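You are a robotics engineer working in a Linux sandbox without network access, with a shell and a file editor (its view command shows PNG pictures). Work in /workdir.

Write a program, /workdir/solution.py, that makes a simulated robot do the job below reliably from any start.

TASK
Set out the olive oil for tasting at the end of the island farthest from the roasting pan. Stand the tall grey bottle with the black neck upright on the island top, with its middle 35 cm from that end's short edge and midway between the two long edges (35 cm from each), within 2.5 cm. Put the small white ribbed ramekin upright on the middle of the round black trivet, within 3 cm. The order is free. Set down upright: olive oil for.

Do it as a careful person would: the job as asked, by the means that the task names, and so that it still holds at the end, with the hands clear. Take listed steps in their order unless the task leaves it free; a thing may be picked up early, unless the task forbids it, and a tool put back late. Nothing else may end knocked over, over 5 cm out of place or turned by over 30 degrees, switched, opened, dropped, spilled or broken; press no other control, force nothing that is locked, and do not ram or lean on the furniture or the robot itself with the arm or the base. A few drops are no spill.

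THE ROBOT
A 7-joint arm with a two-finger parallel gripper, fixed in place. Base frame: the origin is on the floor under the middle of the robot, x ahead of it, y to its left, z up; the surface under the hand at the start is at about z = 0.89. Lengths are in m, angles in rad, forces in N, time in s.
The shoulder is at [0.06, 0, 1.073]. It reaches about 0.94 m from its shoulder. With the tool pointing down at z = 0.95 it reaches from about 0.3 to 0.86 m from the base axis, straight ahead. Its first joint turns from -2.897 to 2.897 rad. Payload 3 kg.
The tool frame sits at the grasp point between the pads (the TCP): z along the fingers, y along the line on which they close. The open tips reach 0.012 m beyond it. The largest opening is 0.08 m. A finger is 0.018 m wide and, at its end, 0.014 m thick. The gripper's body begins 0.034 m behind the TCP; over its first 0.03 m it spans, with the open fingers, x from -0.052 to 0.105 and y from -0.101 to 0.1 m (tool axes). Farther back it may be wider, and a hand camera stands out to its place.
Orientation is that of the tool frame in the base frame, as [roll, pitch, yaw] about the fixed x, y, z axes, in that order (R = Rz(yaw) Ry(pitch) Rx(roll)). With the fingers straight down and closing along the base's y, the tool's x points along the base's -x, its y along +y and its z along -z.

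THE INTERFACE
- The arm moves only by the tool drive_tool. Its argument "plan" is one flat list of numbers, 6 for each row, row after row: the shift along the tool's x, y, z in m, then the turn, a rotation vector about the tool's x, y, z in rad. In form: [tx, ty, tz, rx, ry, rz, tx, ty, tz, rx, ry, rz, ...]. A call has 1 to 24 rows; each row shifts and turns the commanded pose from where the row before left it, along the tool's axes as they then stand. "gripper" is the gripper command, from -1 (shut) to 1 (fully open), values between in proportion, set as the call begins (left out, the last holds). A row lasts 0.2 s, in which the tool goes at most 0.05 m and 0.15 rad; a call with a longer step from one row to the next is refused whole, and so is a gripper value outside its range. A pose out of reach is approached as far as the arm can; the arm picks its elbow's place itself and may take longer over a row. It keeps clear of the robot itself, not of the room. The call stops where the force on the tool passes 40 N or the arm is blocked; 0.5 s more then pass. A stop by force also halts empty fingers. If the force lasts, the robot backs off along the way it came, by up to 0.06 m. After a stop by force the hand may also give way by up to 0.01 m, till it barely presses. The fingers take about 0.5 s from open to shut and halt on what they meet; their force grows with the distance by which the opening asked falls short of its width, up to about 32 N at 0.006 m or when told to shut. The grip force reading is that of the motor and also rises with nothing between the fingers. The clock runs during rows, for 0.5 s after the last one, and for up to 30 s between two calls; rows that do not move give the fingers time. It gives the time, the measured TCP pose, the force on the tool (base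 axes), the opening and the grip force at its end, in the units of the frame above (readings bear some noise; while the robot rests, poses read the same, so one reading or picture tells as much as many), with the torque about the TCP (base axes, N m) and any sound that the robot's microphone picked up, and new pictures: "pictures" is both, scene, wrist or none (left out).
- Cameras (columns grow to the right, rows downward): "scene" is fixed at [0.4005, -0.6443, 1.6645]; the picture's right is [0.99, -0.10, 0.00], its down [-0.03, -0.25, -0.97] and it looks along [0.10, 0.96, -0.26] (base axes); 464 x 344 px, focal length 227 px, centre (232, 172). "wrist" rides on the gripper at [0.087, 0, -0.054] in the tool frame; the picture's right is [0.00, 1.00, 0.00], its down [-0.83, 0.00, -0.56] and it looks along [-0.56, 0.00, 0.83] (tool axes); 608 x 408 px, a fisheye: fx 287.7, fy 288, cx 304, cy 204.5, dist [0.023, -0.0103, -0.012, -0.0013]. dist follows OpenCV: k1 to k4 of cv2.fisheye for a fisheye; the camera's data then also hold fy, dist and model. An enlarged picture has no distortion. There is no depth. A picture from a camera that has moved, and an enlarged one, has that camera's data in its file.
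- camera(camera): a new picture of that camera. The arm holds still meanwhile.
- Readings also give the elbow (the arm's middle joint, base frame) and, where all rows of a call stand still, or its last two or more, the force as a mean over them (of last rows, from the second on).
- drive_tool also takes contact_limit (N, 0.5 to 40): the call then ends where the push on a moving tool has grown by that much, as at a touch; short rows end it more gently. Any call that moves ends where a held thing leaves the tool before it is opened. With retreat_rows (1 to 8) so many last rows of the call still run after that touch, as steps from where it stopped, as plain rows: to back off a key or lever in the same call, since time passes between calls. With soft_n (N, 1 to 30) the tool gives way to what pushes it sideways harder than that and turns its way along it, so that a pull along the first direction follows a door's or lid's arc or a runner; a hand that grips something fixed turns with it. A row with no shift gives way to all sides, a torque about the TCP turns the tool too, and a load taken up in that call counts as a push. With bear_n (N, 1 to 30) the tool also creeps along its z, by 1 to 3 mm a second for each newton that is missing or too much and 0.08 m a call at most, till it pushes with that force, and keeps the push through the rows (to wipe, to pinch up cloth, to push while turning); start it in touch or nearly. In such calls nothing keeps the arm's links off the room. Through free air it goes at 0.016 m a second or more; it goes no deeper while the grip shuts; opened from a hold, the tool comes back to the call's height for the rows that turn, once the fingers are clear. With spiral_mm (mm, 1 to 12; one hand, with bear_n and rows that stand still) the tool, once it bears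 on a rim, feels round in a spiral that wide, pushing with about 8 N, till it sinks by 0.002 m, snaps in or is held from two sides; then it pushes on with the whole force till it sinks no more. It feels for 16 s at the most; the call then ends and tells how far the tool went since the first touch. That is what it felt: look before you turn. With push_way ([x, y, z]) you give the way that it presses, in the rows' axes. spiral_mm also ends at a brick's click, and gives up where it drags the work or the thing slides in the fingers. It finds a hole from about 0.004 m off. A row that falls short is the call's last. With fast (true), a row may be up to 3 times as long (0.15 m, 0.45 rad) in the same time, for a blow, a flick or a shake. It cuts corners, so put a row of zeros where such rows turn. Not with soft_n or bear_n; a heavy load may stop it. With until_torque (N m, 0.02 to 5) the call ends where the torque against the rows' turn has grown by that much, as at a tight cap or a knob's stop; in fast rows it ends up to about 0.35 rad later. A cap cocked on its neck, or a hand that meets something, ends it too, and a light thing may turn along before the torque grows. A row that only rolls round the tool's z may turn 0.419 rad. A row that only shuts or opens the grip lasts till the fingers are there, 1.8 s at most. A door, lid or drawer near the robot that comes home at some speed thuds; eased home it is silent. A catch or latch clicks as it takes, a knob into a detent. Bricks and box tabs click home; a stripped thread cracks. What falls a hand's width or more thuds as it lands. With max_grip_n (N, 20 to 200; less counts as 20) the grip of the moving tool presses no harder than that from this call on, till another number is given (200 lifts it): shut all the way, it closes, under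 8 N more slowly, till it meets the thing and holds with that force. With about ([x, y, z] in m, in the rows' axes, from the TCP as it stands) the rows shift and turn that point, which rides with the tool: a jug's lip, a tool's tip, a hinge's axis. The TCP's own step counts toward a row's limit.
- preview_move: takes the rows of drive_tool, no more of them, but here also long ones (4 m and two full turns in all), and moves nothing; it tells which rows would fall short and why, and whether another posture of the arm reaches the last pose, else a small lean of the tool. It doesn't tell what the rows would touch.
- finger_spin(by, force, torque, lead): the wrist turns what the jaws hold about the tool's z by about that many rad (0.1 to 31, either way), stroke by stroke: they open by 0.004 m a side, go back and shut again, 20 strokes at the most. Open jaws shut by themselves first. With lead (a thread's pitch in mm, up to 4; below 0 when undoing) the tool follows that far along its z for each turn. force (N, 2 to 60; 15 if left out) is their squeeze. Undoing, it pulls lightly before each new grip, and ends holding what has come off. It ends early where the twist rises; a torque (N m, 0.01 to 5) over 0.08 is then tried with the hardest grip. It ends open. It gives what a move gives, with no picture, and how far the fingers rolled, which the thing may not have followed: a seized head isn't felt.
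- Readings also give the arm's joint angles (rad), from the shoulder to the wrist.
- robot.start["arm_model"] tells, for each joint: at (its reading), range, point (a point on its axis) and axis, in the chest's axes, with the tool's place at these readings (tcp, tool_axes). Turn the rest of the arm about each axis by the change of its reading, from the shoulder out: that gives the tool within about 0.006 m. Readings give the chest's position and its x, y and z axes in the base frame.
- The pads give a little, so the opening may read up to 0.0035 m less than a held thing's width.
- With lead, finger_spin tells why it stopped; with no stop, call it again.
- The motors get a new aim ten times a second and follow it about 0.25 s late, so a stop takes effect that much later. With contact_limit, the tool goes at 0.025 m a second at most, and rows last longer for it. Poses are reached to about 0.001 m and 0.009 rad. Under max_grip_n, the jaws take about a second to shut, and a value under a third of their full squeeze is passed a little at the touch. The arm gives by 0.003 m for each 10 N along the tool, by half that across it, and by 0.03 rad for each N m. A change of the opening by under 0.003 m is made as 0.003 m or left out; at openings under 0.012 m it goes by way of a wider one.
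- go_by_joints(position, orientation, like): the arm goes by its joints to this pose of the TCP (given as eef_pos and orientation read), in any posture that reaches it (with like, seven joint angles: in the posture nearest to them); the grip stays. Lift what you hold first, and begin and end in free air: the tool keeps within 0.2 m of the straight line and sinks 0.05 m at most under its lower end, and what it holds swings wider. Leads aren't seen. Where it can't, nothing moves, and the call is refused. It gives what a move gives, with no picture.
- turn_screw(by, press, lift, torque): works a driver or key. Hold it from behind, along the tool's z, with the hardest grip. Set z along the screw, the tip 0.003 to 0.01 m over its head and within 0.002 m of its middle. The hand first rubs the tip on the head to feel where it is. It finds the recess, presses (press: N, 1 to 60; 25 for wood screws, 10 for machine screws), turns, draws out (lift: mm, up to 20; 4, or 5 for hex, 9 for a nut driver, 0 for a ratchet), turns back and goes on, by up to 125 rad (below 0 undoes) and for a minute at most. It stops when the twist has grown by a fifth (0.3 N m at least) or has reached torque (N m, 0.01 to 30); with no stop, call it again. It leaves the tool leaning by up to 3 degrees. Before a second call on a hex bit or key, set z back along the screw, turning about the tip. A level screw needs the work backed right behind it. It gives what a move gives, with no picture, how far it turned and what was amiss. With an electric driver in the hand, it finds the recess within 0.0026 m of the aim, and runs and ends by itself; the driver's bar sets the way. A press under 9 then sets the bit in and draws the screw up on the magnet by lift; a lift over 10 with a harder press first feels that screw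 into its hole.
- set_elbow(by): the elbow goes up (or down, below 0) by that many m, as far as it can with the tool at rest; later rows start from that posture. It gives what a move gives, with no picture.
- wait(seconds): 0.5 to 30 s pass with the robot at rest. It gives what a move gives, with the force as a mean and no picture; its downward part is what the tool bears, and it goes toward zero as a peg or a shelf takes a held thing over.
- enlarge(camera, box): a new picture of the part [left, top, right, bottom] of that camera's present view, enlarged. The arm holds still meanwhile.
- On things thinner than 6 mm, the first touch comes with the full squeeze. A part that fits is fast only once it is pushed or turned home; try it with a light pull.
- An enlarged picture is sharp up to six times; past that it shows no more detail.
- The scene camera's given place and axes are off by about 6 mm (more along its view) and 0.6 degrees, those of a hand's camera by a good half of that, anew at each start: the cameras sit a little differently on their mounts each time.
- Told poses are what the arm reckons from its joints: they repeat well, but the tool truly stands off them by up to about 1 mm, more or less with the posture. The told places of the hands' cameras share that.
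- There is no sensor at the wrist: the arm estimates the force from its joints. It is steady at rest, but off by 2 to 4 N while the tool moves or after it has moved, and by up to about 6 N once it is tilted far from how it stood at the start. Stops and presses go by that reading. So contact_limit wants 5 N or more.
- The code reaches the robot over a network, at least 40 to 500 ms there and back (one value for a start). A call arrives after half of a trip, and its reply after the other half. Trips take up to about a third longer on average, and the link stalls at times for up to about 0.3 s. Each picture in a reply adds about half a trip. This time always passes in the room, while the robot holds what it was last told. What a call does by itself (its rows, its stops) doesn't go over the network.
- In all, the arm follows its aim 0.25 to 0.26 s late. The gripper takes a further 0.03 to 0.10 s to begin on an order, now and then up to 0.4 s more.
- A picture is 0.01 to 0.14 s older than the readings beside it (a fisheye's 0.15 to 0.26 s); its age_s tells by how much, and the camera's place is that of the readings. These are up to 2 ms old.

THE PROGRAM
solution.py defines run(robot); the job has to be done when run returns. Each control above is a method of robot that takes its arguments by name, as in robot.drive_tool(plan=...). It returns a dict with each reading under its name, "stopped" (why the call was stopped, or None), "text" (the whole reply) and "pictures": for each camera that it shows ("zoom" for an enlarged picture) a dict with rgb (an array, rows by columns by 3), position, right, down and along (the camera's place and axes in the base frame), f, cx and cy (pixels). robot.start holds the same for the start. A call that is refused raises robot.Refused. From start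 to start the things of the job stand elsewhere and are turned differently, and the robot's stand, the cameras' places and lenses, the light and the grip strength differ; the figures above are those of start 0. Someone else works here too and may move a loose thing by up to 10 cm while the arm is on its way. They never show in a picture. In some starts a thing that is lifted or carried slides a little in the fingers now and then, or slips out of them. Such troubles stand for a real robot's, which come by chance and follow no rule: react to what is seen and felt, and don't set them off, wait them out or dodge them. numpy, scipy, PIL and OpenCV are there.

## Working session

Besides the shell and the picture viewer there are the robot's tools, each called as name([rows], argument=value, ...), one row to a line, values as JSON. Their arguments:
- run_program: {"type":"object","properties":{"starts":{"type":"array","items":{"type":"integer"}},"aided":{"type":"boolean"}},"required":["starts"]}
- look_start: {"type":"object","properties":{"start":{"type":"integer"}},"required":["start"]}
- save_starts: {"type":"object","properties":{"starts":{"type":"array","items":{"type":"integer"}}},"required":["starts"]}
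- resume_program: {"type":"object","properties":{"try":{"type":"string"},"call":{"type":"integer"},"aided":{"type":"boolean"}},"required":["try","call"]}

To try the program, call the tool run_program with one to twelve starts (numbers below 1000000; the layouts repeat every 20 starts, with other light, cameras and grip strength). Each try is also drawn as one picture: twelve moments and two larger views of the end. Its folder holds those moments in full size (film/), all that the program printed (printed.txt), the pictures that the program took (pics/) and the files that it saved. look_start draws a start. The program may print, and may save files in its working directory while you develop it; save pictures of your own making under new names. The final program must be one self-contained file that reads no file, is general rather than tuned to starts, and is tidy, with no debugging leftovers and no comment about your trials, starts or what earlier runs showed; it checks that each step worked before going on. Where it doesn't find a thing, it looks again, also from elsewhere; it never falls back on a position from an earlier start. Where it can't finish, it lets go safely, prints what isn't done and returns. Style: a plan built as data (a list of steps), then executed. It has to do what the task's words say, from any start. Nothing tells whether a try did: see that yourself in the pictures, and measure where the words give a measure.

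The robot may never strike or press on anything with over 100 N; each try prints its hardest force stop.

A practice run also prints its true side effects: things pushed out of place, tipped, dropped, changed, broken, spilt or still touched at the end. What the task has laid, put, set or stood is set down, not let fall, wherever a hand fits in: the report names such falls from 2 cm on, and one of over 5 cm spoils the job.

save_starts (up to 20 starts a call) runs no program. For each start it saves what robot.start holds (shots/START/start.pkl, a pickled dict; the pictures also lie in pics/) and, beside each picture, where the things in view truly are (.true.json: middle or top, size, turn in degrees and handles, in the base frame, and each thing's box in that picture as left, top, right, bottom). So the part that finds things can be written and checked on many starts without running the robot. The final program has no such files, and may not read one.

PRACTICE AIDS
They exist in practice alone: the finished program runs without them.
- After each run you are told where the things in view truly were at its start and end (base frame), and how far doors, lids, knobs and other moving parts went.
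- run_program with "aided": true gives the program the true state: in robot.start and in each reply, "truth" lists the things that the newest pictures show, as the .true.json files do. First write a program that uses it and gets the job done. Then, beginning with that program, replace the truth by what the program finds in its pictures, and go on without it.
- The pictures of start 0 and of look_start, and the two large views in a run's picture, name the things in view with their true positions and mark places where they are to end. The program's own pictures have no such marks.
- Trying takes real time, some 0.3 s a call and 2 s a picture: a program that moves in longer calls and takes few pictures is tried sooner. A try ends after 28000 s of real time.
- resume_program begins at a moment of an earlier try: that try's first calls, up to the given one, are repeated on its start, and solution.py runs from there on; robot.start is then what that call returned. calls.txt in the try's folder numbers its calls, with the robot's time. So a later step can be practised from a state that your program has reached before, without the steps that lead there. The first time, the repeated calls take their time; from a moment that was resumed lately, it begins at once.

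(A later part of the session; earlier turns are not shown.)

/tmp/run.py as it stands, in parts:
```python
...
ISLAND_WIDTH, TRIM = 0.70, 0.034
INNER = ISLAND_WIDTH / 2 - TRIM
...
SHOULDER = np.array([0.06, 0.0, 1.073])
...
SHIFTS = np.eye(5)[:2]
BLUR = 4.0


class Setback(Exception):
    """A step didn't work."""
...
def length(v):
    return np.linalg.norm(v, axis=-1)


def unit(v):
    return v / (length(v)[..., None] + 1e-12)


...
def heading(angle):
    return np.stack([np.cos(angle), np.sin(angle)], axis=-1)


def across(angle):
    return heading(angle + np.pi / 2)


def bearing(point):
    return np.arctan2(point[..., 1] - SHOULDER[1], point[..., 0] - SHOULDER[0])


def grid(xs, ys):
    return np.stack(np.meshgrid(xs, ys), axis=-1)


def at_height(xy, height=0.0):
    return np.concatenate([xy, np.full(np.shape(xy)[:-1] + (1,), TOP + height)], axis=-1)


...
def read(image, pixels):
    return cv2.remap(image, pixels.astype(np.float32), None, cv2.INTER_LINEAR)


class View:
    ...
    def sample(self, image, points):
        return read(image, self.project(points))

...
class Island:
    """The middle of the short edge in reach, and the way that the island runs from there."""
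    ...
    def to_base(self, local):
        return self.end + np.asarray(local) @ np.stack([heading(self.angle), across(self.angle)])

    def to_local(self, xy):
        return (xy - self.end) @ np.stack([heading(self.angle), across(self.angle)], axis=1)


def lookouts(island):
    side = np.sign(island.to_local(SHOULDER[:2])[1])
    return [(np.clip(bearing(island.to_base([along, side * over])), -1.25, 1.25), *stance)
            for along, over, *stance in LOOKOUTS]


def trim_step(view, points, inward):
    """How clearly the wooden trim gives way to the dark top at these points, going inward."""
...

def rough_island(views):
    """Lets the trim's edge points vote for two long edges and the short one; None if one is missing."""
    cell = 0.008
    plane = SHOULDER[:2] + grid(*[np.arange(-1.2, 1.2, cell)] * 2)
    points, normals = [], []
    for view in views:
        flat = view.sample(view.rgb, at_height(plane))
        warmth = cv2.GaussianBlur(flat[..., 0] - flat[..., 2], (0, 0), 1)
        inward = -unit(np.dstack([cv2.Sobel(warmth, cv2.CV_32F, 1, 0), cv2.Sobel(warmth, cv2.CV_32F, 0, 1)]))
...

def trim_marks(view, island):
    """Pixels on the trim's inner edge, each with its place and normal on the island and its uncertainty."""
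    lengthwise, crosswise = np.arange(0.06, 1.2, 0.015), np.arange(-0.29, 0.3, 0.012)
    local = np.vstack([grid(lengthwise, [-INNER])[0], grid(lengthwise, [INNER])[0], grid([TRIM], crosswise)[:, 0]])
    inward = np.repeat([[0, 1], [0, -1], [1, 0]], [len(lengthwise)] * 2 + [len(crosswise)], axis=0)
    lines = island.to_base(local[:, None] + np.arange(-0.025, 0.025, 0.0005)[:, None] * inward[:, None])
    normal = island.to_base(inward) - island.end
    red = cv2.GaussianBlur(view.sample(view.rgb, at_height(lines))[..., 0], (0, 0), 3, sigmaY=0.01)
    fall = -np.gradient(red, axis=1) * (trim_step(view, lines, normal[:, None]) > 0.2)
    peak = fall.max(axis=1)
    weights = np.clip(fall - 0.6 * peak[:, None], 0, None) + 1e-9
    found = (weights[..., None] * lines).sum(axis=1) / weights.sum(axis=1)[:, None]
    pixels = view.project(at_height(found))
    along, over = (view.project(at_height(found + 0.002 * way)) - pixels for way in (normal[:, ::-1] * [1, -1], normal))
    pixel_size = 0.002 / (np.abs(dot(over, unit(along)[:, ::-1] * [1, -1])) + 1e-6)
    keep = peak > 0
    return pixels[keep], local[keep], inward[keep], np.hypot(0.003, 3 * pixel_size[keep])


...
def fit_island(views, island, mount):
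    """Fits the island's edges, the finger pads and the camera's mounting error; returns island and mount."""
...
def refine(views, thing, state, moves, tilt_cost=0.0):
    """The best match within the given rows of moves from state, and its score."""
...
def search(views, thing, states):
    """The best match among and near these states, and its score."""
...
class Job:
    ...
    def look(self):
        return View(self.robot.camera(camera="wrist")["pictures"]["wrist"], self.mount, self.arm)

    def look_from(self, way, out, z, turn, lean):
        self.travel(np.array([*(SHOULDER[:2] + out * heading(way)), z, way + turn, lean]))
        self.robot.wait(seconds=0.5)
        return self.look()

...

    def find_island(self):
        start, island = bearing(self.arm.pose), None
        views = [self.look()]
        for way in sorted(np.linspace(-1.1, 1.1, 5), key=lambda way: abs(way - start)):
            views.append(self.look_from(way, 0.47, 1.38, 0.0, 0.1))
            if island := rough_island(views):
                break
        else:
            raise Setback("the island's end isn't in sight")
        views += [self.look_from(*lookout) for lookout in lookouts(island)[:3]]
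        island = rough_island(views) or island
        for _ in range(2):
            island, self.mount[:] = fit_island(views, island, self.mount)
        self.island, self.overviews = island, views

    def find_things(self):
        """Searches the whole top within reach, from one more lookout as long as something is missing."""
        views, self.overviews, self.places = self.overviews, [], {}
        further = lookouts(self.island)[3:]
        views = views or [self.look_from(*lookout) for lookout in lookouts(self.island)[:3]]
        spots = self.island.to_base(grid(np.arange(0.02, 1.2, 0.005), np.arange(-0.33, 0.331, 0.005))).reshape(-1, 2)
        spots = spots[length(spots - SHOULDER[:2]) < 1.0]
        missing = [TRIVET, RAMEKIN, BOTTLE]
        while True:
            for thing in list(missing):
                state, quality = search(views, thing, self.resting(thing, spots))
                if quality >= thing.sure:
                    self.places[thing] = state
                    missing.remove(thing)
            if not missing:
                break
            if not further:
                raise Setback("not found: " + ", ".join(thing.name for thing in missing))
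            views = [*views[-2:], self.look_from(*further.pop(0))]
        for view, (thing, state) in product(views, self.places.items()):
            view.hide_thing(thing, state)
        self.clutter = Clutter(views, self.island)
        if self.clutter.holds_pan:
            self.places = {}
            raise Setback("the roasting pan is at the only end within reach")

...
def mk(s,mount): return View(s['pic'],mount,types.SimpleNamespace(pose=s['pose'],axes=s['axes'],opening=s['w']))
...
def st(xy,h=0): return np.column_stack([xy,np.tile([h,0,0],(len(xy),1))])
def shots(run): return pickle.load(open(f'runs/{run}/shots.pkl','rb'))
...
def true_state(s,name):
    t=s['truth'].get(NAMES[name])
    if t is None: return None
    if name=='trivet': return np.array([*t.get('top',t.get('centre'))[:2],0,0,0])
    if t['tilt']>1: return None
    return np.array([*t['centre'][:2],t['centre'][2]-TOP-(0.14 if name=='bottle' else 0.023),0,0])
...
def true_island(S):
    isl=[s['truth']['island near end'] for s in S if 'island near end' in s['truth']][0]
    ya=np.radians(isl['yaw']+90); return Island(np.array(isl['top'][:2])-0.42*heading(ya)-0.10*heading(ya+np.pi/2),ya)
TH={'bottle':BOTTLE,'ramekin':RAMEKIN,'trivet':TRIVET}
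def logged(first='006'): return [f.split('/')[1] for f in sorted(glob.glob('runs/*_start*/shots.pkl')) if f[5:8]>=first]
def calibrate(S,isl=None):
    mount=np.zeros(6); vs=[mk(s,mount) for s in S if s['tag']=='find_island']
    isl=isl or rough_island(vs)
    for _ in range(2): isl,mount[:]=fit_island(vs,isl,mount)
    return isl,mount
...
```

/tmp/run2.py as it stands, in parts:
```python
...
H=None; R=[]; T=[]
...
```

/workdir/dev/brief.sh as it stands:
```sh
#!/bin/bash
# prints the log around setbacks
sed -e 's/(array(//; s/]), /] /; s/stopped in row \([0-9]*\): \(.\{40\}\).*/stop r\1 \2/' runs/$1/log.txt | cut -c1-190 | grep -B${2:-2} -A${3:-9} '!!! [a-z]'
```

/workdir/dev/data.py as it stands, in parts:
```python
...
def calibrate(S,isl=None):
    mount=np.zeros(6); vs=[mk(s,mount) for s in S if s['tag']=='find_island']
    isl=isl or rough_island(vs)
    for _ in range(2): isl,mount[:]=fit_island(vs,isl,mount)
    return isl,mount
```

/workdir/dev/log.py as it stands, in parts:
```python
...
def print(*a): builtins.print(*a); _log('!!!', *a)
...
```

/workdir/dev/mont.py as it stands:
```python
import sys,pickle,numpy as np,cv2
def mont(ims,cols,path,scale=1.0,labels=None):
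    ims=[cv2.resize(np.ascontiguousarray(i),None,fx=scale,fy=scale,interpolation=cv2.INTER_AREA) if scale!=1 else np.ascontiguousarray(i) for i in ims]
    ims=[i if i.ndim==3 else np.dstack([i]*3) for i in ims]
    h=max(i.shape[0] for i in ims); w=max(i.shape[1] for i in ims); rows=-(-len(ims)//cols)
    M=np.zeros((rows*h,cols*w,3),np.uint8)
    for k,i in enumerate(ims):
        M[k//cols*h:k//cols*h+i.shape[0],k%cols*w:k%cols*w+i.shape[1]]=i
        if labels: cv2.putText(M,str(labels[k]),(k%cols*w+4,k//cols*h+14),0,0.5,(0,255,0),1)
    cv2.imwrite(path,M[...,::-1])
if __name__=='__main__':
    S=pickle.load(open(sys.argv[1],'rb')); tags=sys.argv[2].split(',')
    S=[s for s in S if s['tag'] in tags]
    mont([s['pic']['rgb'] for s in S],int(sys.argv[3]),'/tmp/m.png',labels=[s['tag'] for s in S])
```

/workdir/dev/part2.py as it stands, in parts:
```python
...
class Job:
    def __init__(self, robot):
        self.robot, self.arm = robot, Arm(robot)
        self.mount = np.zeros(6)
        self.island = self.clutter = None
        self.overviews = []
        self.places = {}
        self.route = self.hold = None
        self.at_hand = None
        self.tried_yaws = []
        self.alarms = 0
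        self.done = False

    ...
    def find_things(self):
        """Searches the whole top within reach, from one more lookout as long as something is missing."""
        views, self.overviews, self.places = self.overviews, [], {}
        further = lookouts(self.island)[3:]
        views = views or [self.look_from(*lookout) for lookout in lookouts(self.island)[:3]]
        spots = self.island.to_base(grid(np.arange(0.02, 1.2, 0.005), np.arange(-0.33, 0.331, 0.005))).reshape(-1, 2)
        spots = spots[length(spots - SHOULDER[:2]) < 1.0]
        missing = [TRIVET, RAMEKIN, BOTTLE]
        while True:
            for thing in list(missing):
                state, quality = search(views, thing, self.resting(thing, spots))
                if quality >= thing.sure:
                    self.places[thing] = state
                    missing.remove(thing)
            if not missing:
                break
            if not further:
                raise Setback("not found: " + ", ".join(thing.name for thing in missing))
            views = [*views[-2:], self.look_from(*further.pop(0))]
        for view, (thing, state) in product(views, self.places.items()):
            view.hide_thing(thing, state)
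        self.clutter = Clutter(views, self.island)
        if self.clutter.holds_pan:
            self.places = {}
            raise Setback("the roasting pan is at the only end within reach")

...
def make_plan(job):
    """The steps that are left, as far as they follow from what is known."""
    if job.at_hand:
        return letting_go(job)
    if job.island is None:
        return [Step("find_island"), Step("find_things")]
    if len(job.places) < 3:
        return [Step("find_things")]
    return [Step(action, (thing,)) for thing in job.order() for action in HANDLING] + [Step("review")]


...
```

View /tmp/m.png

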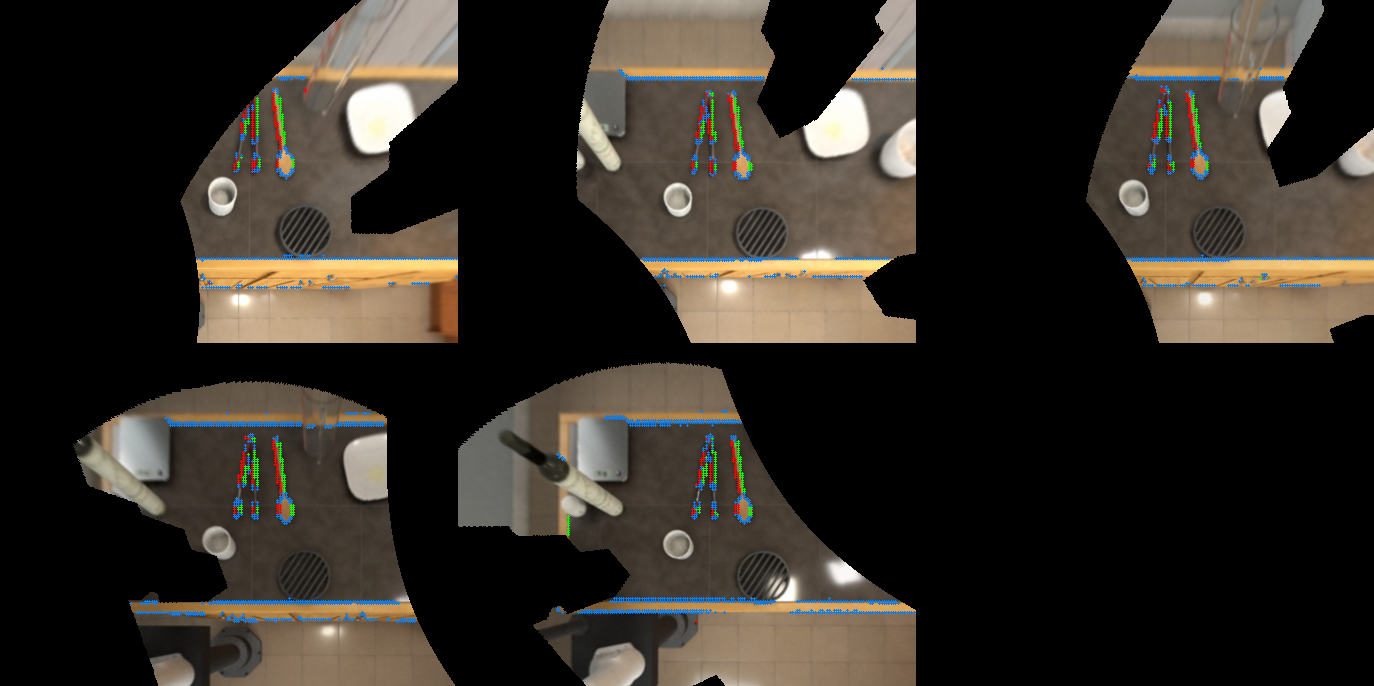

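```bash
cd /workdir && python - <<'EOF'
p='dev/part1.py'; s=open(p).read()
a=s.index('def rough_island(views):'); b=s.index('def trim_marks(')
s=s[:a]+'''def trim_points(view):
    """Points that look like the trim's inner edge, each with its inward normal."""
    plane = SHOULDER[:2] + grid(*[np.arange(-1.2, 1.2, TRIM_CELL)] * 2)
    flat = view.sample(view.rgb, at_height(plane))
    warmth = cv2.GaussianBlur(flat[..., 0] - flat[..., 2], (0, 0), 1)
    inward = -unit(np.dstack([cv2.Sobel(warmth, cv2.CV_32F, 1, 0), cv2.Sobel(warmth, cv2.CV_32F, 0, 1)]))
    return np.dstack([plane, inward])[trim_step(view, plane, inward) > 0.25]


def edges_stop(views, island, long_edges):
    """Whether the room beyond the island's supposed end is in view, and the long edges don't run on there."""
    beyond = at_height(island.to_base(grid(np.arange(-0.2, -0.02, 0.01), [-INNER, INNER])))
    in_view = sum(np.sum(view.sample(view.clear, beyond) > 0.99) for view in views)
    return in_view >= 12 and np.sum(island.to_local(long_edges)[:, 0] < -0.02) < 0.3 * in_view


def rough_island(views):
    """Lets the trim's edge points vote for the two long edges, then for the short one; None if one is missing."""
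    points, normals = np.hsplit(np.vstack([trim_points(view) for view in views]), 2)
    bins = np.arange(-1.6, 1.6, TRIM_CELL)
    offsets = bins[:-1] + TRIM_CELL / 2

    def votes(way, inset):
        return np.convolve(np.histogram(points[normals @ way > 0.97] @ way - inset, bins)[0], [1, 1, 1], "same")

    angles = np.radians(np.arange(0, 180, 0.5))
    both_long = np.array([votes(across(angle), -INNER) * votes(-across(angle), -INNER)[::-1] for angle in angles])
    if both_long.max() < 1000:
        return None
    row, column = np.unravel_index(np.argmax(both_long), both_long.shape)
    sideways, middle = across(angles[row]), offsets[column]
    aside = points @ sideways - middle
    long_edges = points[(np.abs(np.abs(aside) - INNER) < 2 * TRIM_CELL) & (np.sign(aside) * (normals @ sideways) < -0.97)]
    points, normals = points[np.abs(aside) < INNER], normals[np.abs(aside) < INNER]
    ends = [(count, Island(offset * heading(angle) + middle * sideways, angle))
            for angle in (angles[row], angles[row] + np.pi)
            for count, offset in zip(votes(heading(angle), TRIM), offsets) if count > 25]
    ends.sort(key=lambda end: -end[0])
    return next((island for _, island in ends if edges_stop(views, island, long_edges)), None)


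'''+s[b:]
s=s.replace("bins = np.arange(-1.6, 1.6, TRIM_CELL)","bins = TRIM_CELL * np.arange(-200, 201)")
s=s.replace("BLUR = 4.0\n","BLUR = 4.0\nTRIM_CELL = 0.008\n")
open(p,'w').write(s)
p='dev/part2.py'; s=open(p).read()
a=s.index('    def find_island(self):'); b=s.index('    def find_things(self):')
s=s[:a]+'''    def find_island(self):
        """Looks round until the island's end shows, and takes it once the overviews bear it out."""
        start, views = bearing(self.arm.pose), [self.look()]
        for way in sorted(np.linspace(-1.65, 1.65, 7), key=lambda way: abs(way - start)):
            views.append(self.look_from(way, 0.47, 1.38, 0.0, 0.1))
            if guess := rough_island(views):
                views += [self.look_from(*lookout) for lookout in lookouts(guess)[:3]]
                island = rough_island(views)
                if island and length(island.end - guess.end) < 0.05:
                    break
        else:
            raise Setback("the island's end isn't in sight")
        for _ in range(2):
            island, self.mount[:] = fit_island(views, island, self.mount)
        self.island, self.overviews = island, views

'''+s[b:]
open(p,'w').write(s)
EOF
cat > /tmp/t.py <<'EOF'
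from multiprocessing import Pool
from itertools import combinations
from functools import lru_cache
cv2.setNumThreads(1)
trim_points=lru_cache(None)(trim_points)
def job(run):
    S=shots(run); T=true_island(S); H=[];seen=set()
    for s in S:
        key=tuple(np.round(s['pose']*10).astype(int))
        if s['pose'][2]>1.24 and key not in seen: seen.add(key); H.append(s)
    vs=[mk(s,np.zeros(6)) for s in H[:9]]; n=sum(s['tag']=='find_island' for s in S)
    def verdict(sub):
        i=rough_island([vs[k] for k in sub])
        if i is None: return '-'
        return 'ok' if length(i.end-T.end)<0.03 and abs(np.angle(np.exp(1j*(i.angle-T.angle))))<0.04 else 'WRONG'
    seq=[verdict(range(k)) for k in range(1,n+1)]
    subs=[c for r in (1,2,3) for c in combinations(range(len(vs)),r)]; V=[verdict(c) for c in subs]
    trim_points.cache_clear()
    return run,seq,dict(Counter(V)),[c for c,v in zip(subs,V) if v=='WRONG'][:3]
with Pool(2) as p:
    for r in p.imap(job,logged()): print(*r,flush=True)
EOF
cat dev/part1.py dev/part2.py dev/data.py /tmp/t.py > /tmp/run.py && time python /tmp/run.py
```

```text
006_start10 ['-', 'ok', 'ok', 'ok', 'ok'] {'-': 11, 'ok': 118} []
006_start11 ['ok', 'ok', 'ok', 'ok'] {'ok': 54, '-': 9} []
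007_start12 ['ok', 'ok', 'ok', 'ok'] {'ok': 59, '-': 4} []
007_start13 ['ok', 'ok', 'ok', 'ok'] {'ok': 57, '-': 6} []
007_start14 ['ok', 'ok', 'ok', 'ok'] {'ok': 53, '-': 8, 'WRONG': 2} [(4,), (4, 5)]
007_start16 ['-', '-', 'ok', 'ok'] {'-': 11, 'ok': 52} []
007_start17 ['ok', 'ok', 'ok', 'ok'] {'ok': 55, '-': 6, 'WRONG': 2} [(4, 6), (4, 5, 6)]
007_start18 ['-', 'ok', 'ok', 'ok'] {'-': 5, 'ok': 124} []
007_start2 ['ok', 'ok', 'ok', 'ok'] {'ok': 114, '-': 15} []
007_start9 ['ok', 'ok', 'ok', 'ok'] {'ok': 53, '-': 9, 'WRONG': 1} [(3, 4)]
008_start0 ['-', 'ok', 'ok', 'ok', 'ok'] {'-': 13, 'ok': 79} []
008_start16 ['-', '-', 'ok', 'ok', 'ok'] {'-': 17, 'ok': 75} []
008_start17 ['ok', 'ok', 'ok', 'ok', 'ok'] {'ok': 82, '-': 7, 'WRONG': 3} [(5, 7), (6, 7), (5, 6, 7)]
008_start19 ['ok', 'ok', 'ok', 'ok', 'ok'] {'ok': 35, '-': 6} []
010_start21 ['ok', 'ok', 'ok', 'ok', 'ok'] {'ok': 54, '-': 8, 'WRONG': 1} [(4, 5)]
010_start23 ['-', '-', 'ok', 'ok', 'ok'] {'-': 14, 'ok': 78} []
010_start25 ['-', 'ok', 'ok', 'ok', 'ok'] {'-': 14, 'ok': 78} []
010_start26 ['-', 'ok', 'ok', 'ok', 'ok'] {'-': 24, 'ok': 102, 'WRONG': 3} [(1, 4), (1, 7), (1, 4, 7)]
010_start28 ['-', 'ok', 'ok', 'ok', 'ok'] {'-': 10, 'ok': 77, 'WRONG': 5} [(4, 5), (4, 6), (5, 6)]
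010_start35 ['-', 'ok', 'ok', 'ok', 'ok', 'ok'] {'-': 12, 'ok': 80} []
013_start26 ['-', 'ok', 'ok', 'ok', 'ok'] {'-': 15, 'ok': 48} []
013_start40 ['-', '-', 'ok', 'ok', 'ok', 'ok'] {'-': 16, 'ok': 112, 'WRONG': 1} [(0, 5, 6)]
013_start41 ['ok', 'ok', 'ok', 'ok', 'ok'] {'ok': 32, '-': 8, 'WRONG': 1} [(4, 5)]
013_start42 ['-', '-', '-', '-', 'ok', 'ok'] {'-': 15, 'ok': 71, 'WRONG': 6} [(0, 5), (0, 7), (1, 7)]
013_start43 ['-', 'ok', 'ok', 'ok', 'ok'] {'-': 9, 'ok': 54} []
013_start44 ['ok', 'ok', 'ok', 'ok', 'ok'] {'ok': 58, '-': 4, 'WRONG': 1} [(4, 5)]
013_start45 ['ok', 'ok', 'ok', 'ok', 'ok'] {'ok': 30, '-': 7, 'WRONG': 4} [(2, 5), (4, 5), (1, 2, 5)]
013_start46 ['ok', 'ok', 'ok', 'ok', 'ok'] {'ok': 74, '-': 15, 'WRONG': 3} [(3, 7), (3, 4, 7), (4, 5, 7)]
013_start47 ['ok', 'ok', 'ok', 'ok', 'ok'] {'ok': 36, '-': 4, 'WRONG': 1} [(3, 4)]
013_start48 ['ok', 'ok', 'ok', 'ok', 'ok'] {'ok': 60, '-': 3} []
013_start49 ['-', 'ok', 'ok', 'ok', 'ok'] {'-': 25, 'ok': 67} []
013_start50 ['-', '-', '-', '-', '-'] {'-': 36, 'ok': 93} []
real	0m35.801s
user	1m6.784s
sys	0m1.924s
```

```bash
cd /workdir && python - <<'EOF'
s=open('/tmp/t.py').read()
s=s.replace("else 'WRONG'","else 'WRONG %.2f %.0f'%(length(i.end-T.end),np.degrees(np.angle(np.exp(1j*(i.angle-T.angle)))))").replace("return run,seq,dict(Counter(V)),[c for c,v in zip(subs,V) if v=='WRONG'][:3]","return run,seq[-1],V.count('ok'),[(c,v[6:]) for c,v in zip(subs,V) if v[0]=='W'][:4]")
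s=s.replace("print(*r,flush=True)","(r[3] or r[1]!='ok') and print(*r,flush=True); tot=globals().get('tot',0)+r[2]")+"print(tot)\n"
open('/tmp/isl.py','w').write(s)
EOF
cat dev/part1.py dev/part2.py dev/data.py /tmp/isl.py > /tmp/run.py && time python /tmp/run.py
```

```text
007_start14 ok 53 [((4,), '0.50 92'), ((4, 5), '0.50 94')]
007_start17 ok 55 [((4, 6), '0.50 94'), ((4, 5, 6), '0.50 94')]
007_start9 ok 53 [((3, 4), '0.50 94')]
008_start17 ok 82 [((5, 7), '0.50 94'), ((6, 7), '0.50 94'), ((5, 6, 7), '0.50 94')]
010_start21 ok 54 [((4, 5), '0.52 96')]
010_start26 ok 102 [((1, 4), '0.01 -3'), ((1, 7), '0.02 -3'), ((1, 4, 7), '0.01 -3')]
010_start28 ok 77 [((4, 5), '0.50 95'), ((4, 6), '0.50 94'), ((5, 6), '0.50 94'), ((4, 5, 6), '0.50 94')]
013_start40 ok 112 [((0, 5, 6), '0.53 98')]
013_start41 ok 32 [((4, 5), '0.54 99')]
013_start42 ok 71 [((0, 5), '0.52 95'), ((0, 7), '0.52 95'), ((1, 7), '0.54 98'), ((0, 1, 7), '0.53 98')]
013_start44 ok 58 [((4, 5), '0.53 98')]
013_start45 ok 30 [((2, 5), '0.03 0'), ((4, 5), '0.03 0'), ((1, 2, 5), '0.03 0'), ((1, 4, 5), '0.03 0')]
013_start46 ok 74 [((3, 7), '0.44 83'), ((3, 4, 7), '0.44 83'), ((4, 5, 7), '0.51 99')]
013_start47 ok 36 [((3, 4), '0.51 96')]
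013_start50 - 93 []
2214
real	0m35.977s
user	1m7.222s
sys	0m1.643s
```

```bash
cd /workdir && python - <<'EOF'
p='dev/part1.py'; s=open(p).read()
a=s.index('def edges_stop('); b=s.index('def rough_island(')
s=s[:a]+'''def true_end(views, island, long_edges):
    """Whether the long edges are seen to stop at this end, and to run farther from it than the island is wide."""
    beyond = at_height(island.to_base(grid(np.arange(-0.2, -0.02, 0.01), [-INNER, INNER])))
    in_view = sum(np.sum(view.sample(view.clear, beyond) > 0.99) for view in views)
    along = island.to_local(long_edges)[:, 0]
    return in_view >= 12 and np.sum(along < -0.02) < 0.3 * in_view and np.sum(along > ISLAND_WIDTH + 0.05) >= 12


'''+s[b:]
s=s.replace("if edges_stop(views","if true_end(views")
open(p,'w').write(s)
EOF
sed -i 's/return run,seq\[-1\]/return run,seq[-1]/' /tmp/isl.py; cat dev/part1.py dev/part2.py dev/data.py /tmp/isl.py > /tmp/run.py && time python /tmp/run.py
```

```text
010_start26 ok 102 [((1, 4), '0.01 -3'), ((1, 7), '0.02 -3'), ((1, 4, 7), '0.01 -3')]
013_start45 ok 30 [((2, 5), '0.03 0'), ((4, 5), '0.03 0'), ((1, 2, 5), '0.03 0'), ((1, 4, 5), '0.03 0')]
013_start50 - 93 []
2198
real	0m35.810s
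user	1m7.220s
sys	0m1.563s
```

```bash
cd /workdir && cat > /tmp/t.py <<'EOF'
for run,sub in (('013_start45',(2,5)),('013_start45',(1,4,5)),('010_start26',(1,4))):
    S=shots(run); T=true_island(S); H=[];seen=set()
    for s in S:
        key=tuple(np.round(s['pose']*10).astype(int))
        if s['pose'][2]>1.24 and key not in seen: seen.add(key); H.append(s)
    mount=np.zeros(6); vs=[mk(H[k],mount) for k in sub]; i=rough_island(vs); print(T.to_local(i.end),i.angle)
    for _ in range(3):
        i,mount[:]=fit_island(vs,i,mount); print('  ',T.to_local(i.end),i.angle,T.to_local(i.to_base([.35,0])))
EOF
cat dev/part1.py dev/part2.py dev/data.py /tmp/t.py > /tmp/run.py && time python /tmp/run.py
```

```text
[0.032 0.   ] 0.0
   [ 0.005 -0.003] 0.0042464527522986534 [ 0.355 -0.002]
   [ 0.003 -0.003] 0.0038265334096699113 [ 0.353 -0.002]
   [ 0.003 -0.003] 0.0043428149282503745 [ 0.353 -0.002]
[0.032 0.   ] 0.0
   [0.003 0.002] -0.00485685976125888 [ 0.353 -0.   ]
   [0.002 0.002] -0.004773635086776187 [ 0.352 -0.   ]
   [0.002 0.001] -0.004400670597126281 [ 0.352 -0.   ]
[0.005 0.009] 6.239552075879728
   [0.    0.002] 6.273095765273351 [ 0.35  -0.001]
   [-0.  0.] 6.280748027709356 [ 0.35  -0.001]
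   [-0.  0.] 6.28081581066034 [ 0.35  -0.001]
real	0m2.217s
user	0m1.942s
sys	0m0.352s
```

```bash
cd /workdir && python - <<'EOF'
p='dev/part2.py'; s=open(p).read()
s=s.replace('''        for _ in range(2):
            island, self.mount[:] = fit_island(views, island, self.mount)
        self.island, self.overviews = island, views
''','''        for _ in range(3):
            island, self.mount[:] = fit_island(views, island, self.mount)
        self.island, self.overviews, self.lost = island, views, False
''')
s=s.replace('''        self.overviews = []
''','''        self.overviews = []
        self.lost = True
''',1)
s=s.replace('''            if not further:
''','''            if not further:
                self.lost = True
''')
s=s.replace('''            self.places = {}
            raise Setback("the roasting''','''            self.places, self.lost = {}, True
            raise Setback("the roasting''')
s=s.replace("    if job.island is None:\n","    if job.lost:\n")
open(p,'w').write(s)
EOF
sed -i 's/for _ in range(2): isl,mount\[:\]=fit_island(vs,isl,mount)/for _ in range(3): isl,mount[:]=fit_island(vs,isl,mount)/' dev/data.py
cat dev/part1.py dev/part2.py dev/log.py > solution.py
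```

```text
(no output)
```

run_program(starts=[50,51,52,53,54,55,56,57,58,59,70,90], aided=true)

```text
start 50: the program ran to its end; ended at 174 s after 131 calls; force stops 0; side effects: none; picture: runs/014_start50/film.png
truly, at the start (base frame, m): olive oil bottle middle [0.111, 0.62, 1.03], turned 51.0 degrees; island near end top [0.32, 0.71, 0.89], turned -90.0 degrees; ramekin middle [0.336, 0.487, 0.913], turned -19.0 degrees; trivet top [0.62, 0.383, 0.908], turned 56.0 degrees
truly, at the end (base frame, m): olive oil bottle middle [0.249, 0.612, 1.03], turned 53.0 degrees; island near end top [0.32, 0.71, 0.89], turned -90.0 degrees; ramekin middle [0.62, 0.381, 0.931], turned -20.0 degrees; trivet top [0.62, 0.383, 0.908], turned 56.0 degrees
truly, parts that move: dial turns from 0 (shut) to 355 (open) degrees: 0 at the start, 0 to 0 on the way, 0 at the end; kitchen scale tare button slides from 0 (shut) to 2 (open) mm: -0 at the start, -0 to -0 on the way, -0 at the end; towel drawer slides from 0 (shut) to 400 (open) mm: 0 at the start, 0 to 0 on the way, 0 at the end; cutlery drawer slides from 0 (shut) to 400 (open) mm: 0 at the start, 0 to 0 on the way, 0 at the end
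Done: the bottle at its place on the island.
Done: the ramekin on the middle of the trivet.

start 51: the program ran to its end; ended at 135 s after 127 calls; force stops 0; side effects: none; picture: runs/014_start51/film.png
truly, at the start (base frame, m): olive oil bottle middle [0.11, 0.394, 1.03], turned 22.0 degrees; island near end top [0.37, 0.71, 0.89], turned -90.0 degrees; ramekin middle [0.324, 0.441, 0.913], turned -86.0 degrees; trivet top [0.513, 0.405, 0.908], turned 4.0 degrees; trivet middle [0.513, 0.405, 0.899], turned 4.0 degrees
truly, at the end (base frame, m): olive oil bottle middle [0.301, 0.608, 1.03], turned 22.0 degrees; island near end top [0.37, 0.71, 0.89], turned -90.0 degrees; ramekin middle [0.512, 0.403, 0.931], turned -105.0 degrees; trivet top [0.513, 0.405, 0.908], turned 4.0 degrees
truly, parts that move: dial turns from 0 (shut) to 355 (open) degrees: 0 at the start, 0 to 0 on the way, 0 at the end; kitchen scale tare button slides from 0 (shut) to 2 (open) mm: -0 at the start, -0 to -0 on the way, -0 at the end; towel drawer slides from 0 (shut) to 400 (open) mm: 0 at the start, 0 to 0 on the way, 0 at the end
Done: the bottle at its place on the island.
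Done: the ramekin on the middle of the trivet.

start 52: the program ran to its end; ended at 256 s after 203 calls; force stops 0; side effects: none; picture: runs/014_start52/film.png
truly, at the start (base frame, m): olive oil bottle middle [0.431, 0.598, 1.03], turned 147.0 degrees; island near end top [0.587, 0.559, 0.89], turned -135.0 degrees; ramekin middle [0.334, 0.392, 0.913], turned -21.0 degrees; trivet top [0.714, 0.106, 0.908], turned 31.0 degrees; trivet middle [0.714, 0.106, 0.899], turned 31.0 degrees
truly, at the end (base frame, m): olive oil bottle middle [0.47, 0.536, 1.03], turned 136.0 degrees; island near end top [0.587, 0.559, 0.89], turned -135.0 degrees; ramekin middle [0.714, 0.106, 0.931], turned -20.0 degrees; trivet top [0.714, 0.106, 0.908], turned 31.0 degrees
truly, parts that move: dial turns from 0 (shut) to 355 (open) degrees: 0 at the start, 0 to 0 on the way, 0 at the end; kitchen scale tare button slides from 0 (shut) to 2 (open) mm: -0 at the start, -0 to -0 on the way, -0 at the end
lift bottle: it has shifted in the fingers
carry bottle: it has shifted in the fingers
lift bottle: it has shifted in the fingers
carry ramekin: it has shifted in the fingers
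Done: the bottle at its place on the island.
Done: the ramekin on the middle of the trivet.

start 53: the program ran to its end; ended at 164 s after 135 calls; force stops 0; side effects: none; picture: runs/014_start53/film.png
truly, at the start (base frame, m): olive oil bottle middle [0.054, 0.498, 1.03], turned 30.0 degrees; island near end top [0.42, 0.71, 0.89], turned -90.0 degrees; ramekin middle [0.266, 0.5, 0.913], turned 163.0 degrees; trivet top [0.567, 0.441, 0.908], turned -20.0 degrees; trivet middle [0.567, 0.441, 0.899], turned -20.0 degrees
truly, at the end (base frame, m): olive oil bottle middle [0.352, 0.609, 1.03], turned 33.0 degrees; island near end top [0.42, 0.71, 0.89], turned -90.0 degrees; ramekin middle [0.568, 0.436, 0.931], turned 151.0 degrees; trivet top [0.567, 0.441, 0.908], turned -20.0 degrees
truly, parts that move: dial turns from 0 (shut) to 355 (open) degrees: 0 at the start, 0 to 0 on the way, 0 at the end; kitchen scale tare button slides from 0 (shut) to 2 (open) mm: -0 at the start, -0 to -0 on the way, -0 at the end; towel drawer slides from 0 (shut) to 400 (open) mm: 0 at the start, 0 to 0 on the way, 0 at the end; cutlery drawer slides from 0 (shut) to 400 (open) mm: 0 at the start, 0 to 0 on the way, 0 at the end
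Done: the bottle at its place on the island.
Done: the ramekin on the middle of the trivet.

start 54: the program ran to its end; ended at 195 s after 141 calls; force stops 0; side effects: none; picture: runs/014_start54/film.png
truly, at the start (base frame, m): olive oil bottle middle [0.016, 0.485, 1.03], turned 131.0 degrees; island near end top [0.32, 0.71, 0.89], turned -90.0 degrees; ramekin middle [0.329, 0.466, 0.913], turned -37.0 degrees; trivet top [0.701, 0.488, 0.908], turned 9.0 degrees
truly, at the end (base frame, m): olive oil bottle middle [0.25, 0.613, 1.03], turned 123.0 degrees; island near end top [0.32, 0.71, 0.89], turned -90.0 degrees; ramekin middle [0.701, 0.487, 0.931], turned -29.0 degrees; trivet top [0.701, 0.488, 0.908], turned 9.0 degrees
truly, parts that move: dial turns from 0 (shut) to 355 (open) degrees: 0 at the start, 0 to 0 on the way, 0 at the end; kitchen scale tare button slides from 0 (shut) to 2 (open) mm: -0 at the start, -0 to -0 on the way, -0 at the end
Done: the bottle at its place on the island.
Done: the ramekin on the middle of the trivet.

start 55: the program ran to its end; ended at 185 s after 141 calls; force stops 0; side effects: none; picture: runs/014_start55/film.png
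truly, at the start (base frame, m): olive oil bottle middle [0.258, 0.372, 1.03], turned -1.0 degrees; island near end top [0.37, 0.71, 0.89], turned -90.0 degrees; ramekin middle [0.393, 0.421, 0.913], turned 88.0 degrees; trivet top [0.714, 0.384, 0.908], turned 129.0 degrees
truly, at the end (base frame, m): olive oil bottle middle [0.302, 0.61, 1.03], turned 6.0 degrees; island near end top [0.37, 0.71, 0.89], turned -90.0 degrees; ramekin middle [0.714, 0.383, 0.931], turned 82.0 degrees; trivet top [0.714, 0.384, 0.908], turned 129.0 degrees
truly, parts that move: dial turns from 0 (shut) to 355 (open) degrees: 0 at the start, 0 to 0 on the way, 0 at the end; kitchen scale tare button slides from 0 (shut) to 2 (open) mm: -0 at the start, -0 to -0 on the way, -0 at the end; towel drawer slides from 0 (shut) to 400 (open) mm: 0 at the start, 0 to 0 on the way, 0 at the end; cutlery drawer slides from 0 (shut) to 400 (open) mm: 0 at the start, 0 to 0 on the way, 0 at the end
Done: the bottle at its place on the island.
Done: the ramekin on the middle of the trivet.

start 56: the program ran to its end; ended at 211 s after 153 calls; force stops 0; side effects: none; picture: runs/014_start56/film.png
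truly, at the start (base frame, m): olive oil bottle middle [0.004, 0.5, 1.03], turned -73.0 degrees; island near end top [0.37, 0.76, 0.89], turned -90.0 degrees; ramekin middle [0.259, 0.42, 0.913], turned -5.0 degrees; trivet top [0.776, 0.444, 0.908], turned -142.0 degrees
truly, at the end (base frame, m): olive oil bottle middle [0.304, 0.66, 1.03], turned -71.0 degrees; island near end top [0.37, 0.76, 0.89], turned -90.0 degrees; ramekin middle [0.776, 0.442, 0.931], turned -10.0 degrees; trivet top [0.776, 0.444, 0.908], turned -142.0 degrees
truly, parts that move: dial turns from 0 (shut) to 355 (open) degrees: 0 at the start, 0 to 0 on the way, 0 at the end; kitchen scale tare button slides from 0 (shut) to 2 (open) mm: -0 at the start, -0 to -0 on the way, -0 at the end
Done: the bottle at its place on the island.
Done: the ramekin on the middle of the trivet.

start 57: the program ran to its end; ended at 169 s after 131 calls; force stops 0; side effects: none; picture: runs/014_start57/film.png
truly, at the start (base frame, m): olive oil bottle middle [0.198, 0.499, 1.03], turned -75.0 degrees; island near end top [0.42, 0.76, 0.89], turned -90.0 degrees; ramekin middle [0.439, 0.436, 0.913], turned -109.0 degrees; trivet top [0.628, 0.488, 0.908], turned -170.0 degrees; trivet middle [0.628, 0.488, 0.899], turned -170.0 degrees
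truly, at the end (base frame, m): olive oil bottle middle [0.349, 0.662, 1.03], turned -84.0 degrees; island near end top [0.42, 0.76, 0.89], turned -90.0 degrees; ramekin middle [0.629, 0.486, 0.931], turned -108.0 degrees; trivet top [0.628, 0.488, 0.908], turned -170.0 degrees
truly, parts that move: dial turns from 0 (shut) to 355 (open) degrees: 0 at the start, 0 to 0 on the way, 0 at the end; kitchen scale tare button slides from 0 (shut) to 2 (open) mm: -0 at the start, -0 to -0 on the way, -0 at the end; towel drawer slides from 0 (shut) to 400 (open) mm: 0 at the start, 0 to 0 on the way, 0 at the end; cutlery drawer slides from 0 (shut) to 400 (open) mm: 0 at the start, 0 to 0 on the way, 0 at the end
grasp ramekin: it has been moved
Done: the bottle at its place on the island.
Done: the ramekin on the middle of the trivet.

start 58: the program ran to its end; ended at 201 s after 151 calls; force stops 0; side effects: none; picture: runs/014_start58/film.png
truly, at the start (base frame, m): olive oil bottle middle [0.029, 0.52, 1.03], turned 29.0 degrees; island near end top [0.37, 0.76, 0.89], turned -90.0 degrees; ramekin middle [0.367, 0.512, 0.913], turned -98.0 degrees; trivet top [0.712, 0.444, 0.908], turned -23.0 degrees; dial middle [0.05, 0.66, 0.938], turned to 0.0 degrees (shut 0.0, open 355.0); kitchen timer middle [0.05, 0.66, 0.907], turned -10.0 degrees
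truly, at the end (base frame, m): olive oil bottle middle [0.296, 0.659, 1.03], turned 19.0 degrees; island near end top [0.37, 0.76, 0.89], turned -90.0 degrees; ramekin middle [0.709, 0.44, 0.931], turned -107.0 degrees; trivet top [0.712, 0.444, 0.908], turned -23.0 degrees
truly, parts that move: dial turns from 0 (shut) to 355 (open) degrees: 0 at the start, 0 to 0 on the way, 0 at the end; kitchen scale tare button slides from 0 (shut) to 2 (open) mm: -0 at the start, -0 to -0 on the way, -0 at the end; towel drawer slides from 0 (shut) to 400 (open) mm: 0 at the start, 0 to 0 on the way, 0 at the end; cutlery drawer slides from 0 (shut) to 400 (open) mm: 0 at the start, 0 to 0 on the way, 0 at the end
carry ramekin: it has shifted in the fingers
Done: the bottle at its place on the island.
Done: the ramekin on the middle of the trivet.

start 59: the program ran to its end; ended at 148 s after 145 calls; force stops 0; side effects: none; picture: runs/014_start59/film.png
truly, at the start (base frame, m): olive oil bottle middle [0.353, 0.537, 1.03], turned 171.0 degrees; island near end top [0.42, 0.76, 0.89], turned -90.0 degrees; ramekin middle [0.377, 0.395, 0.913], turned -97.0 degrees; trivet top [0.762, 0.397, 0.908], turned -108.0 degrees
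truly, at the end (base frame, m): olive oil bottle middle [0.351, 0.66, 1.03], turned 176.0 degrees; island near end top [0.42, 0.76, 0.89], turned -90.0 degrees; ramekin middle [0.764, 0.396, 0.931], turned -103.0 degrees; trivet top [0.762, 0.397, 0.908], turned -108.0 degrees
truly, parts that move: dial turns from 0 (shut) to 355 (open) degrees: 0 at the start, 0 to 0 on the way, 0 at the end; kitchen scale tare button slides from 0 (shut) to 2 (open) mm: -0 at the start, -0 to -0 on the way, -0 at the end
carry ramekin: it has shifted in the fingers
Done: the bottle at its place on the island.
Done: the ramekin on the middle of the trivet.

start 70: the program ran to its end; ended at 131 s after 119 calls; force stops 0; side effects: none; picture: runs/014_start70/film.png
truly, at the start (base frame, m): olive oil bottle middle [0.111, 0.62, 1.03], turned 51.0 degrees; island near end top [0.32, 0.71, 0.89], turned -90.0 degrees; ramekin middle [0.336, 0.487, 0.913], turned -19.0 degrees; trivet top [0.62, 0.383, 0.908], turned 56.0 degrees; dial middle [0.0, 0.61, 0.938], turned to 0.0 degrees (shut 0.0, open 355.0); kitchen timer middle [0.0, 0.61, 0.907], turned -10.0 degrees; kitchen scale tare button middle [0.125, 0.734, 0.909], slid to -0.0 (shut 0.0, open 0.002)
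truly, at the end (base frame, m): olive oil bottle middle [0.252, 0.611, 1.03], turned 53.0 degrees; island near end top [0.32, 0.71, 0.89], turned -90.0 degrees; ramekin middle [0.619, 0.382, 0.931], turned -18.0 degrees; trivet top [0.62, 0.383, 0.908], turned 56.0 degrees
truly, parts that move: dial turns from 0 (shut) to 355 (open) degrees: 0 at the start, 0 to 0 on the way, 0 at the end; kitchen scale tare button slides from 0 (shut) to 2 (open) mm: -0 at the start, -0 to -0 on the way, -0 at the end
Done: the bottle at its place on the island.
Done: the ramekin on the middle of the trivet.

start 90: the program ran to its end; ended at 160 s after 117 calls; force stops 0; side effects: none; picture: runs/014_start90/film.png
truly, at the start (base frame, m): olive oil bottle middle [0.111, 0.62, 1.03], turned 51.0 degrees; island near end top [0.32, 0.71, 0.89], turned -90.0 degrees; ramekin middle [0.336, 0.487, 0.913], turned -19.0 degrees; trivet top [0.62, 0.383, 0.908], turned 56.0 degrees; trivet middle [0.62, 0.383, 0.899], turned 56.0 degrees
truly, at the end (base frame, m): olive oil bottle middle [0.252, 0.61, 1.03], turned 52.0 degrees; island near end top [0.32, 0.71, 0.89], turned -90.0 degrees; ramekin middle [0.62, 0.382, 0.931], turned -17.0 degrees; trivet top [0.62, 0.383, 0.908], turned 56.0 degrees
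truly, parts that move: dial turns from 0 (shut) to 355 (open) degrees: 0 at the start, 0 to 0 on the way, 0 at the end; kitchen scale tare button slides from 0 (shut) to 2 (open) mm: -0 at the start, -0 to -0 on the way, -0 at the end; towel drawer slides from 0 (shut) to 400 (open) mm: 0 at the start, 0 to 0 on the way, 0 at the end; cutlery drawer slides from 0 (shut) to 400 (open) mm: 0 at the start, 0 to 0 on the way, 0 at the end
Done: the bottle at its place on the island.
Done: the ramekin on the middle of the trivet.
```

```bash
cd /workdir && cat > /tmp/marg.py <<'EOF'
from multiprocessing import Pool
cv2.setNumThreads(1)
np.set_printoptions(precision=2)
def job(run):
    S=shots(run); T=true_island(S); isl,mount=calibrate(S,T); out=[]
    spots=T.to_base(grid(np.arange(0.02, 1.2, 0.005), np.arange(-0.33, 0.331, 0.005))).reshape(-1, 2); spots=spots[length(spots - SHOULDER[:2]) < 1.0]
    F=[s for s in S if s['tag']=='find_island'][-3:]; V=[s for s in S if s['tag']=='review'][-3:]
    for kind,G in (('first',F),('review',V)):
        if len(G)<3: continue
        vs=[mk(s,mount) for s in G]
        for n,th in TH.items():
            t=true_state(G[-1],n); P=st(spots,0.018 if t[2]>0.01 else 0); d=length(spots-t[:2])
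            a=search(vs,th,P[d<0.04]); b=search(vs,th,P[d>0.04])
            out.append((kind,n,a[1],b[1],length(a[0][:2]-t[:2]),run,b[0][:2]))
    seen=set()
    for k,s in enumerate(S):
        tag=s['tag'].split('_')
        if tag[0] not in('approach','grasp','release') or s['w']<0.0345: continue
        key=tuple(np.round(s['pose']*40).astype(int))
        if key in seen: continue
        seen.add(key); n={'b':'bottle','r':'ramekin'}[tag[1]]; th=TH[n]; t=true_state(s,n)
        if t is None or n not in s['places'] or length(s['places'][n][:2]-t[:2])>0.02: continue
        v=mk(s,mount); g=grid(*[np.arange(-0.115, 0.116, 0.005)] * 2).reshape(-1, 2); P=st(t[:2]+g,0.018 if t[2]>0.01 else 0)
        a=refine([v],th,t,0.006*SHIFTS); b=search([v],th,P[length(g)>0.025])
        out.append(('spot',n,a[1],b[1],length(a[0][:2]-t[:2]),run,k))
    return out
R=[r for r in logged('007') if r not in('013_start50',)]
with Pool(2) as p: E=sum(p.map(job,R,chunksize=1),[])
pickle.dump(E,open('/tmp/E.pkl','wb'))
for kind in('first','review','spot'):
    for n in TH:
        e=[x for x in E if x[:2]==(kind,n)]
        if not e: continue
        a=np.array([x[2:5] for x in e])
        print(kind,n,len(e),'true 0/2/50',np.percentile(a[:,0],[0,2,50]),'false 50/98/100',np.percentile(a[:,1],[50,98,100]),'margin %.2f'%(a[:,0]-a[:,1]).min(),'err max %.1f'%(1000*a[:,2].max()),e[np.argmin(a[:,0])][5:],e[np.argmax(a[:,1])][5:])
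EOF
cat dev/part1.py dev/part2.py dev/data.py /tmp/marg.py > /tmp/run.py && time python /tmp/run.py
```

```text
first bottle 41 true 0/2/50 [0.33 0.34 0.52] false 50/98/100 [0.17 0.23 0.27] margin 0.17 err max 3.8 ('007_start2', array([0.32, 0.55])) ('007_start14', array([0.02, 0.43]))
first ramekin 41 true 0/2/50 [0.72 0.72 0.82] false 50/98/100 [0.35 0.43 0.47] margin 0.32 err max 2.8 ('007_start13', array([0.09, 0.6 ])) ('007_start12', array([ 1.06, -0.03]))
first trivet 41 true 0/2/50 [0.43 0.45 0.61] false 50/98/100 [0.29 0.37 0.4 ] margin 0.13 err max 3.8 ('010_start26', array([0.12, 0.88])) ('010_start25', array([0.73, 0.51]))
spot bottle 205 true 0/2/50 [0.34 0.43 0.58] false 50/98/100 [0.25 0.33 0.35] margin 0.11 err max 2.6 ('010_start26', 23) ('013_start42', 31)
spot ramekin 281 true 0/2/50 [0.44 0.52 0.61] false 50/98/100 [0.24 0.38 0.45] margin 0.13 err max 5.9 ('013_start45', 47) ('010_start23', 63)
real	1m51.707s
user	3m30.401s
sys	0m8.812s
```

```bash
cd /workdir && for r in runs/01[34]_start*; do b=$(basename $r); o=$(bash dev/brief.sh $b 2 0); [ -n "$o" ] && [ $b != 013_start50 ] && echo "#### $b" && echo "$o" | sed -e 's/ F \[[^]]*\]//' | grep -v '^--'; done
```

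```text
#### 013_start40
   move short [0.393 0.367 0.94  3.874 0.302] to [0.408 0.369 0.939 3.866 0.3  ] stop r7 the force on the tool changed by as much
   #29 held [ 0.367  0.401  0.001 -0.006  0.001] slide 0.017 q 0.69 w 0.0063 true [0.367, 0.4  ] 1, 0.0)
!!! carry ramekin: it has shifted in the fingers
#### 013_start42
   #7 search ramekin 1 [0.341 0.55  0.    0.    0.   ] q 0.59 true [0.342, 0.549] 0, 0.0)
   #8 search ramekin 1 [0.339 0.498 0.    0.    0.   ] q 0.58 true [0.34 , 0.497] 0, 0.0)
!!! approach ramekin: it has been moved
#### 013_start43
   #33 held [ 0.459  0.426  0.028 -0.033  0.042] slide 0.002 q 0.68 w 0.0059 true [0.46 , 0.427] 4, 0.025)
   #34 held [ 0.492  0.428  0.01  -0.002  0.026] slide 0.021 q 0.67 w 0.0046 true [0.493, 0.429] 3, 0.007)
!!! carry ramekin: it has shifted in the fingers
== lift_r t 111.1 [0.521 0.401 0.923 3.929 0.302]
   #42 held [ 0.495  0.429  0.01  -0.03   0.037] slide 0.020 q 0.65 w 0.0059 true [0.495, 0.43 ] 4, 0.006)
!!! lift ramekin: it has shifted in the fingers
#### 013_start45
== lift_r t 80.5 [0.314 0.334 0.921 3.658 0.598]
   #22 held [ 0.295  0.368  0.004 -0.089 -0.012] slide 0.012 q 0.63 w 0.006 true [0.295, 0.368] 5, 0.01)
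!!! lift ramekin: it has shifted in the fingers
#### 013_start46
   #32 held [ 0.426  0.502  0.03  -0.022  0.014] slide 0.002 q 0.67 w 0.0067 true [0.426, 0.502] 3, 0.026)
   #33 held [ 0.465  0.497  0.003 -0.047  0.008] slide 0.027 q 0.69 w 0.0046 true [0.464, 0.496] 4, -0.001)
!!! carry ramekin: it has shifted in the fingers
#### 014_start52
== lift_b t 60.6 [0.432 0.598 1.145 4.167 0.347]
   #10 held [0.432 0.597 0.002 0.004 0.   ] slide 0.015 q 0.56 w 0.0273 true [0.432, 0.597] 0, 0.0)
!!! lift bottle: it has shifted in the fingers
   move short [0.455 0.561 1.161 4.106 0.354] to [0.46  0.551 1.16  4.091 0.35 ] stop r3 the force on the tool changed by as much
   #21 held [ 0.458  0.571 -0.002  0.005 -0.019] slide 0.018 q 0.51 w 0.0298 true [0.458, 0.569] 1, 0.0)
!!! carry bottle: it has shifted in the fingers
== lift_b t 106.5 [0.457 0.569 1.145 4.113 0.349]
   #29 held [0.457 0.57  0.002 0.004 0.   ] slide 0.015 q 0.55 w 0.0275 true [0.457, 0.57 ] 0, 0.0)
!!! lift bottle: it has shifted in the fingers
== carry_r t 158.2 [0.343 0.35  0.939 3.358 0.298]
   #49 held [ 0.367  0.367  0.008 -0.035 -0.031] slide 0.011 q 0.53 w 0.0065 true [0.366, 0.369] 3, 0.013)
!!! carry ramekin: it has shifted in the fingers
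#### 014_start57
== grasp_r t 94.4 [0.471 0.411 0.976 4.    0.293]
   #25 search ramekin 1 [0.449 0.518 0.    0.    0.   ] q 0.68 true [0.448, 0.517] 0, 0.0)
!!! grasp ramekin: it has been moved
#### 014_start58
   #31 held [ 0.402  0.507  0.015 -0.024 -0.022] slide 0.003 q 0.61 w 0.0057 true [0.4  , 0.507] 4, 0.011)
   #32 held [ 0.436  0.498  0.008  0.    -0.025] slide 0.010 q 0.58 w 0.0057 true [0.435, 0.499] 4, 0.01)
!!! carry ramekin: it has shifted in the fingers
#### 014_start59
   #26 held [ 0.416  0.393  0.017 -0.034  0.067] slide -0.002 q 0.70 w 0.0066 true [0.414, 0.394] 3, 0.011)
   #27 held [ 0.454  0.393  0.004 -0.015  0.032] slide 0.013 q 0.63 w 0.0062 true [0.453, 0.395] 0, 0.0)
!!! carry ramekin: it has shifted in the fingers
```

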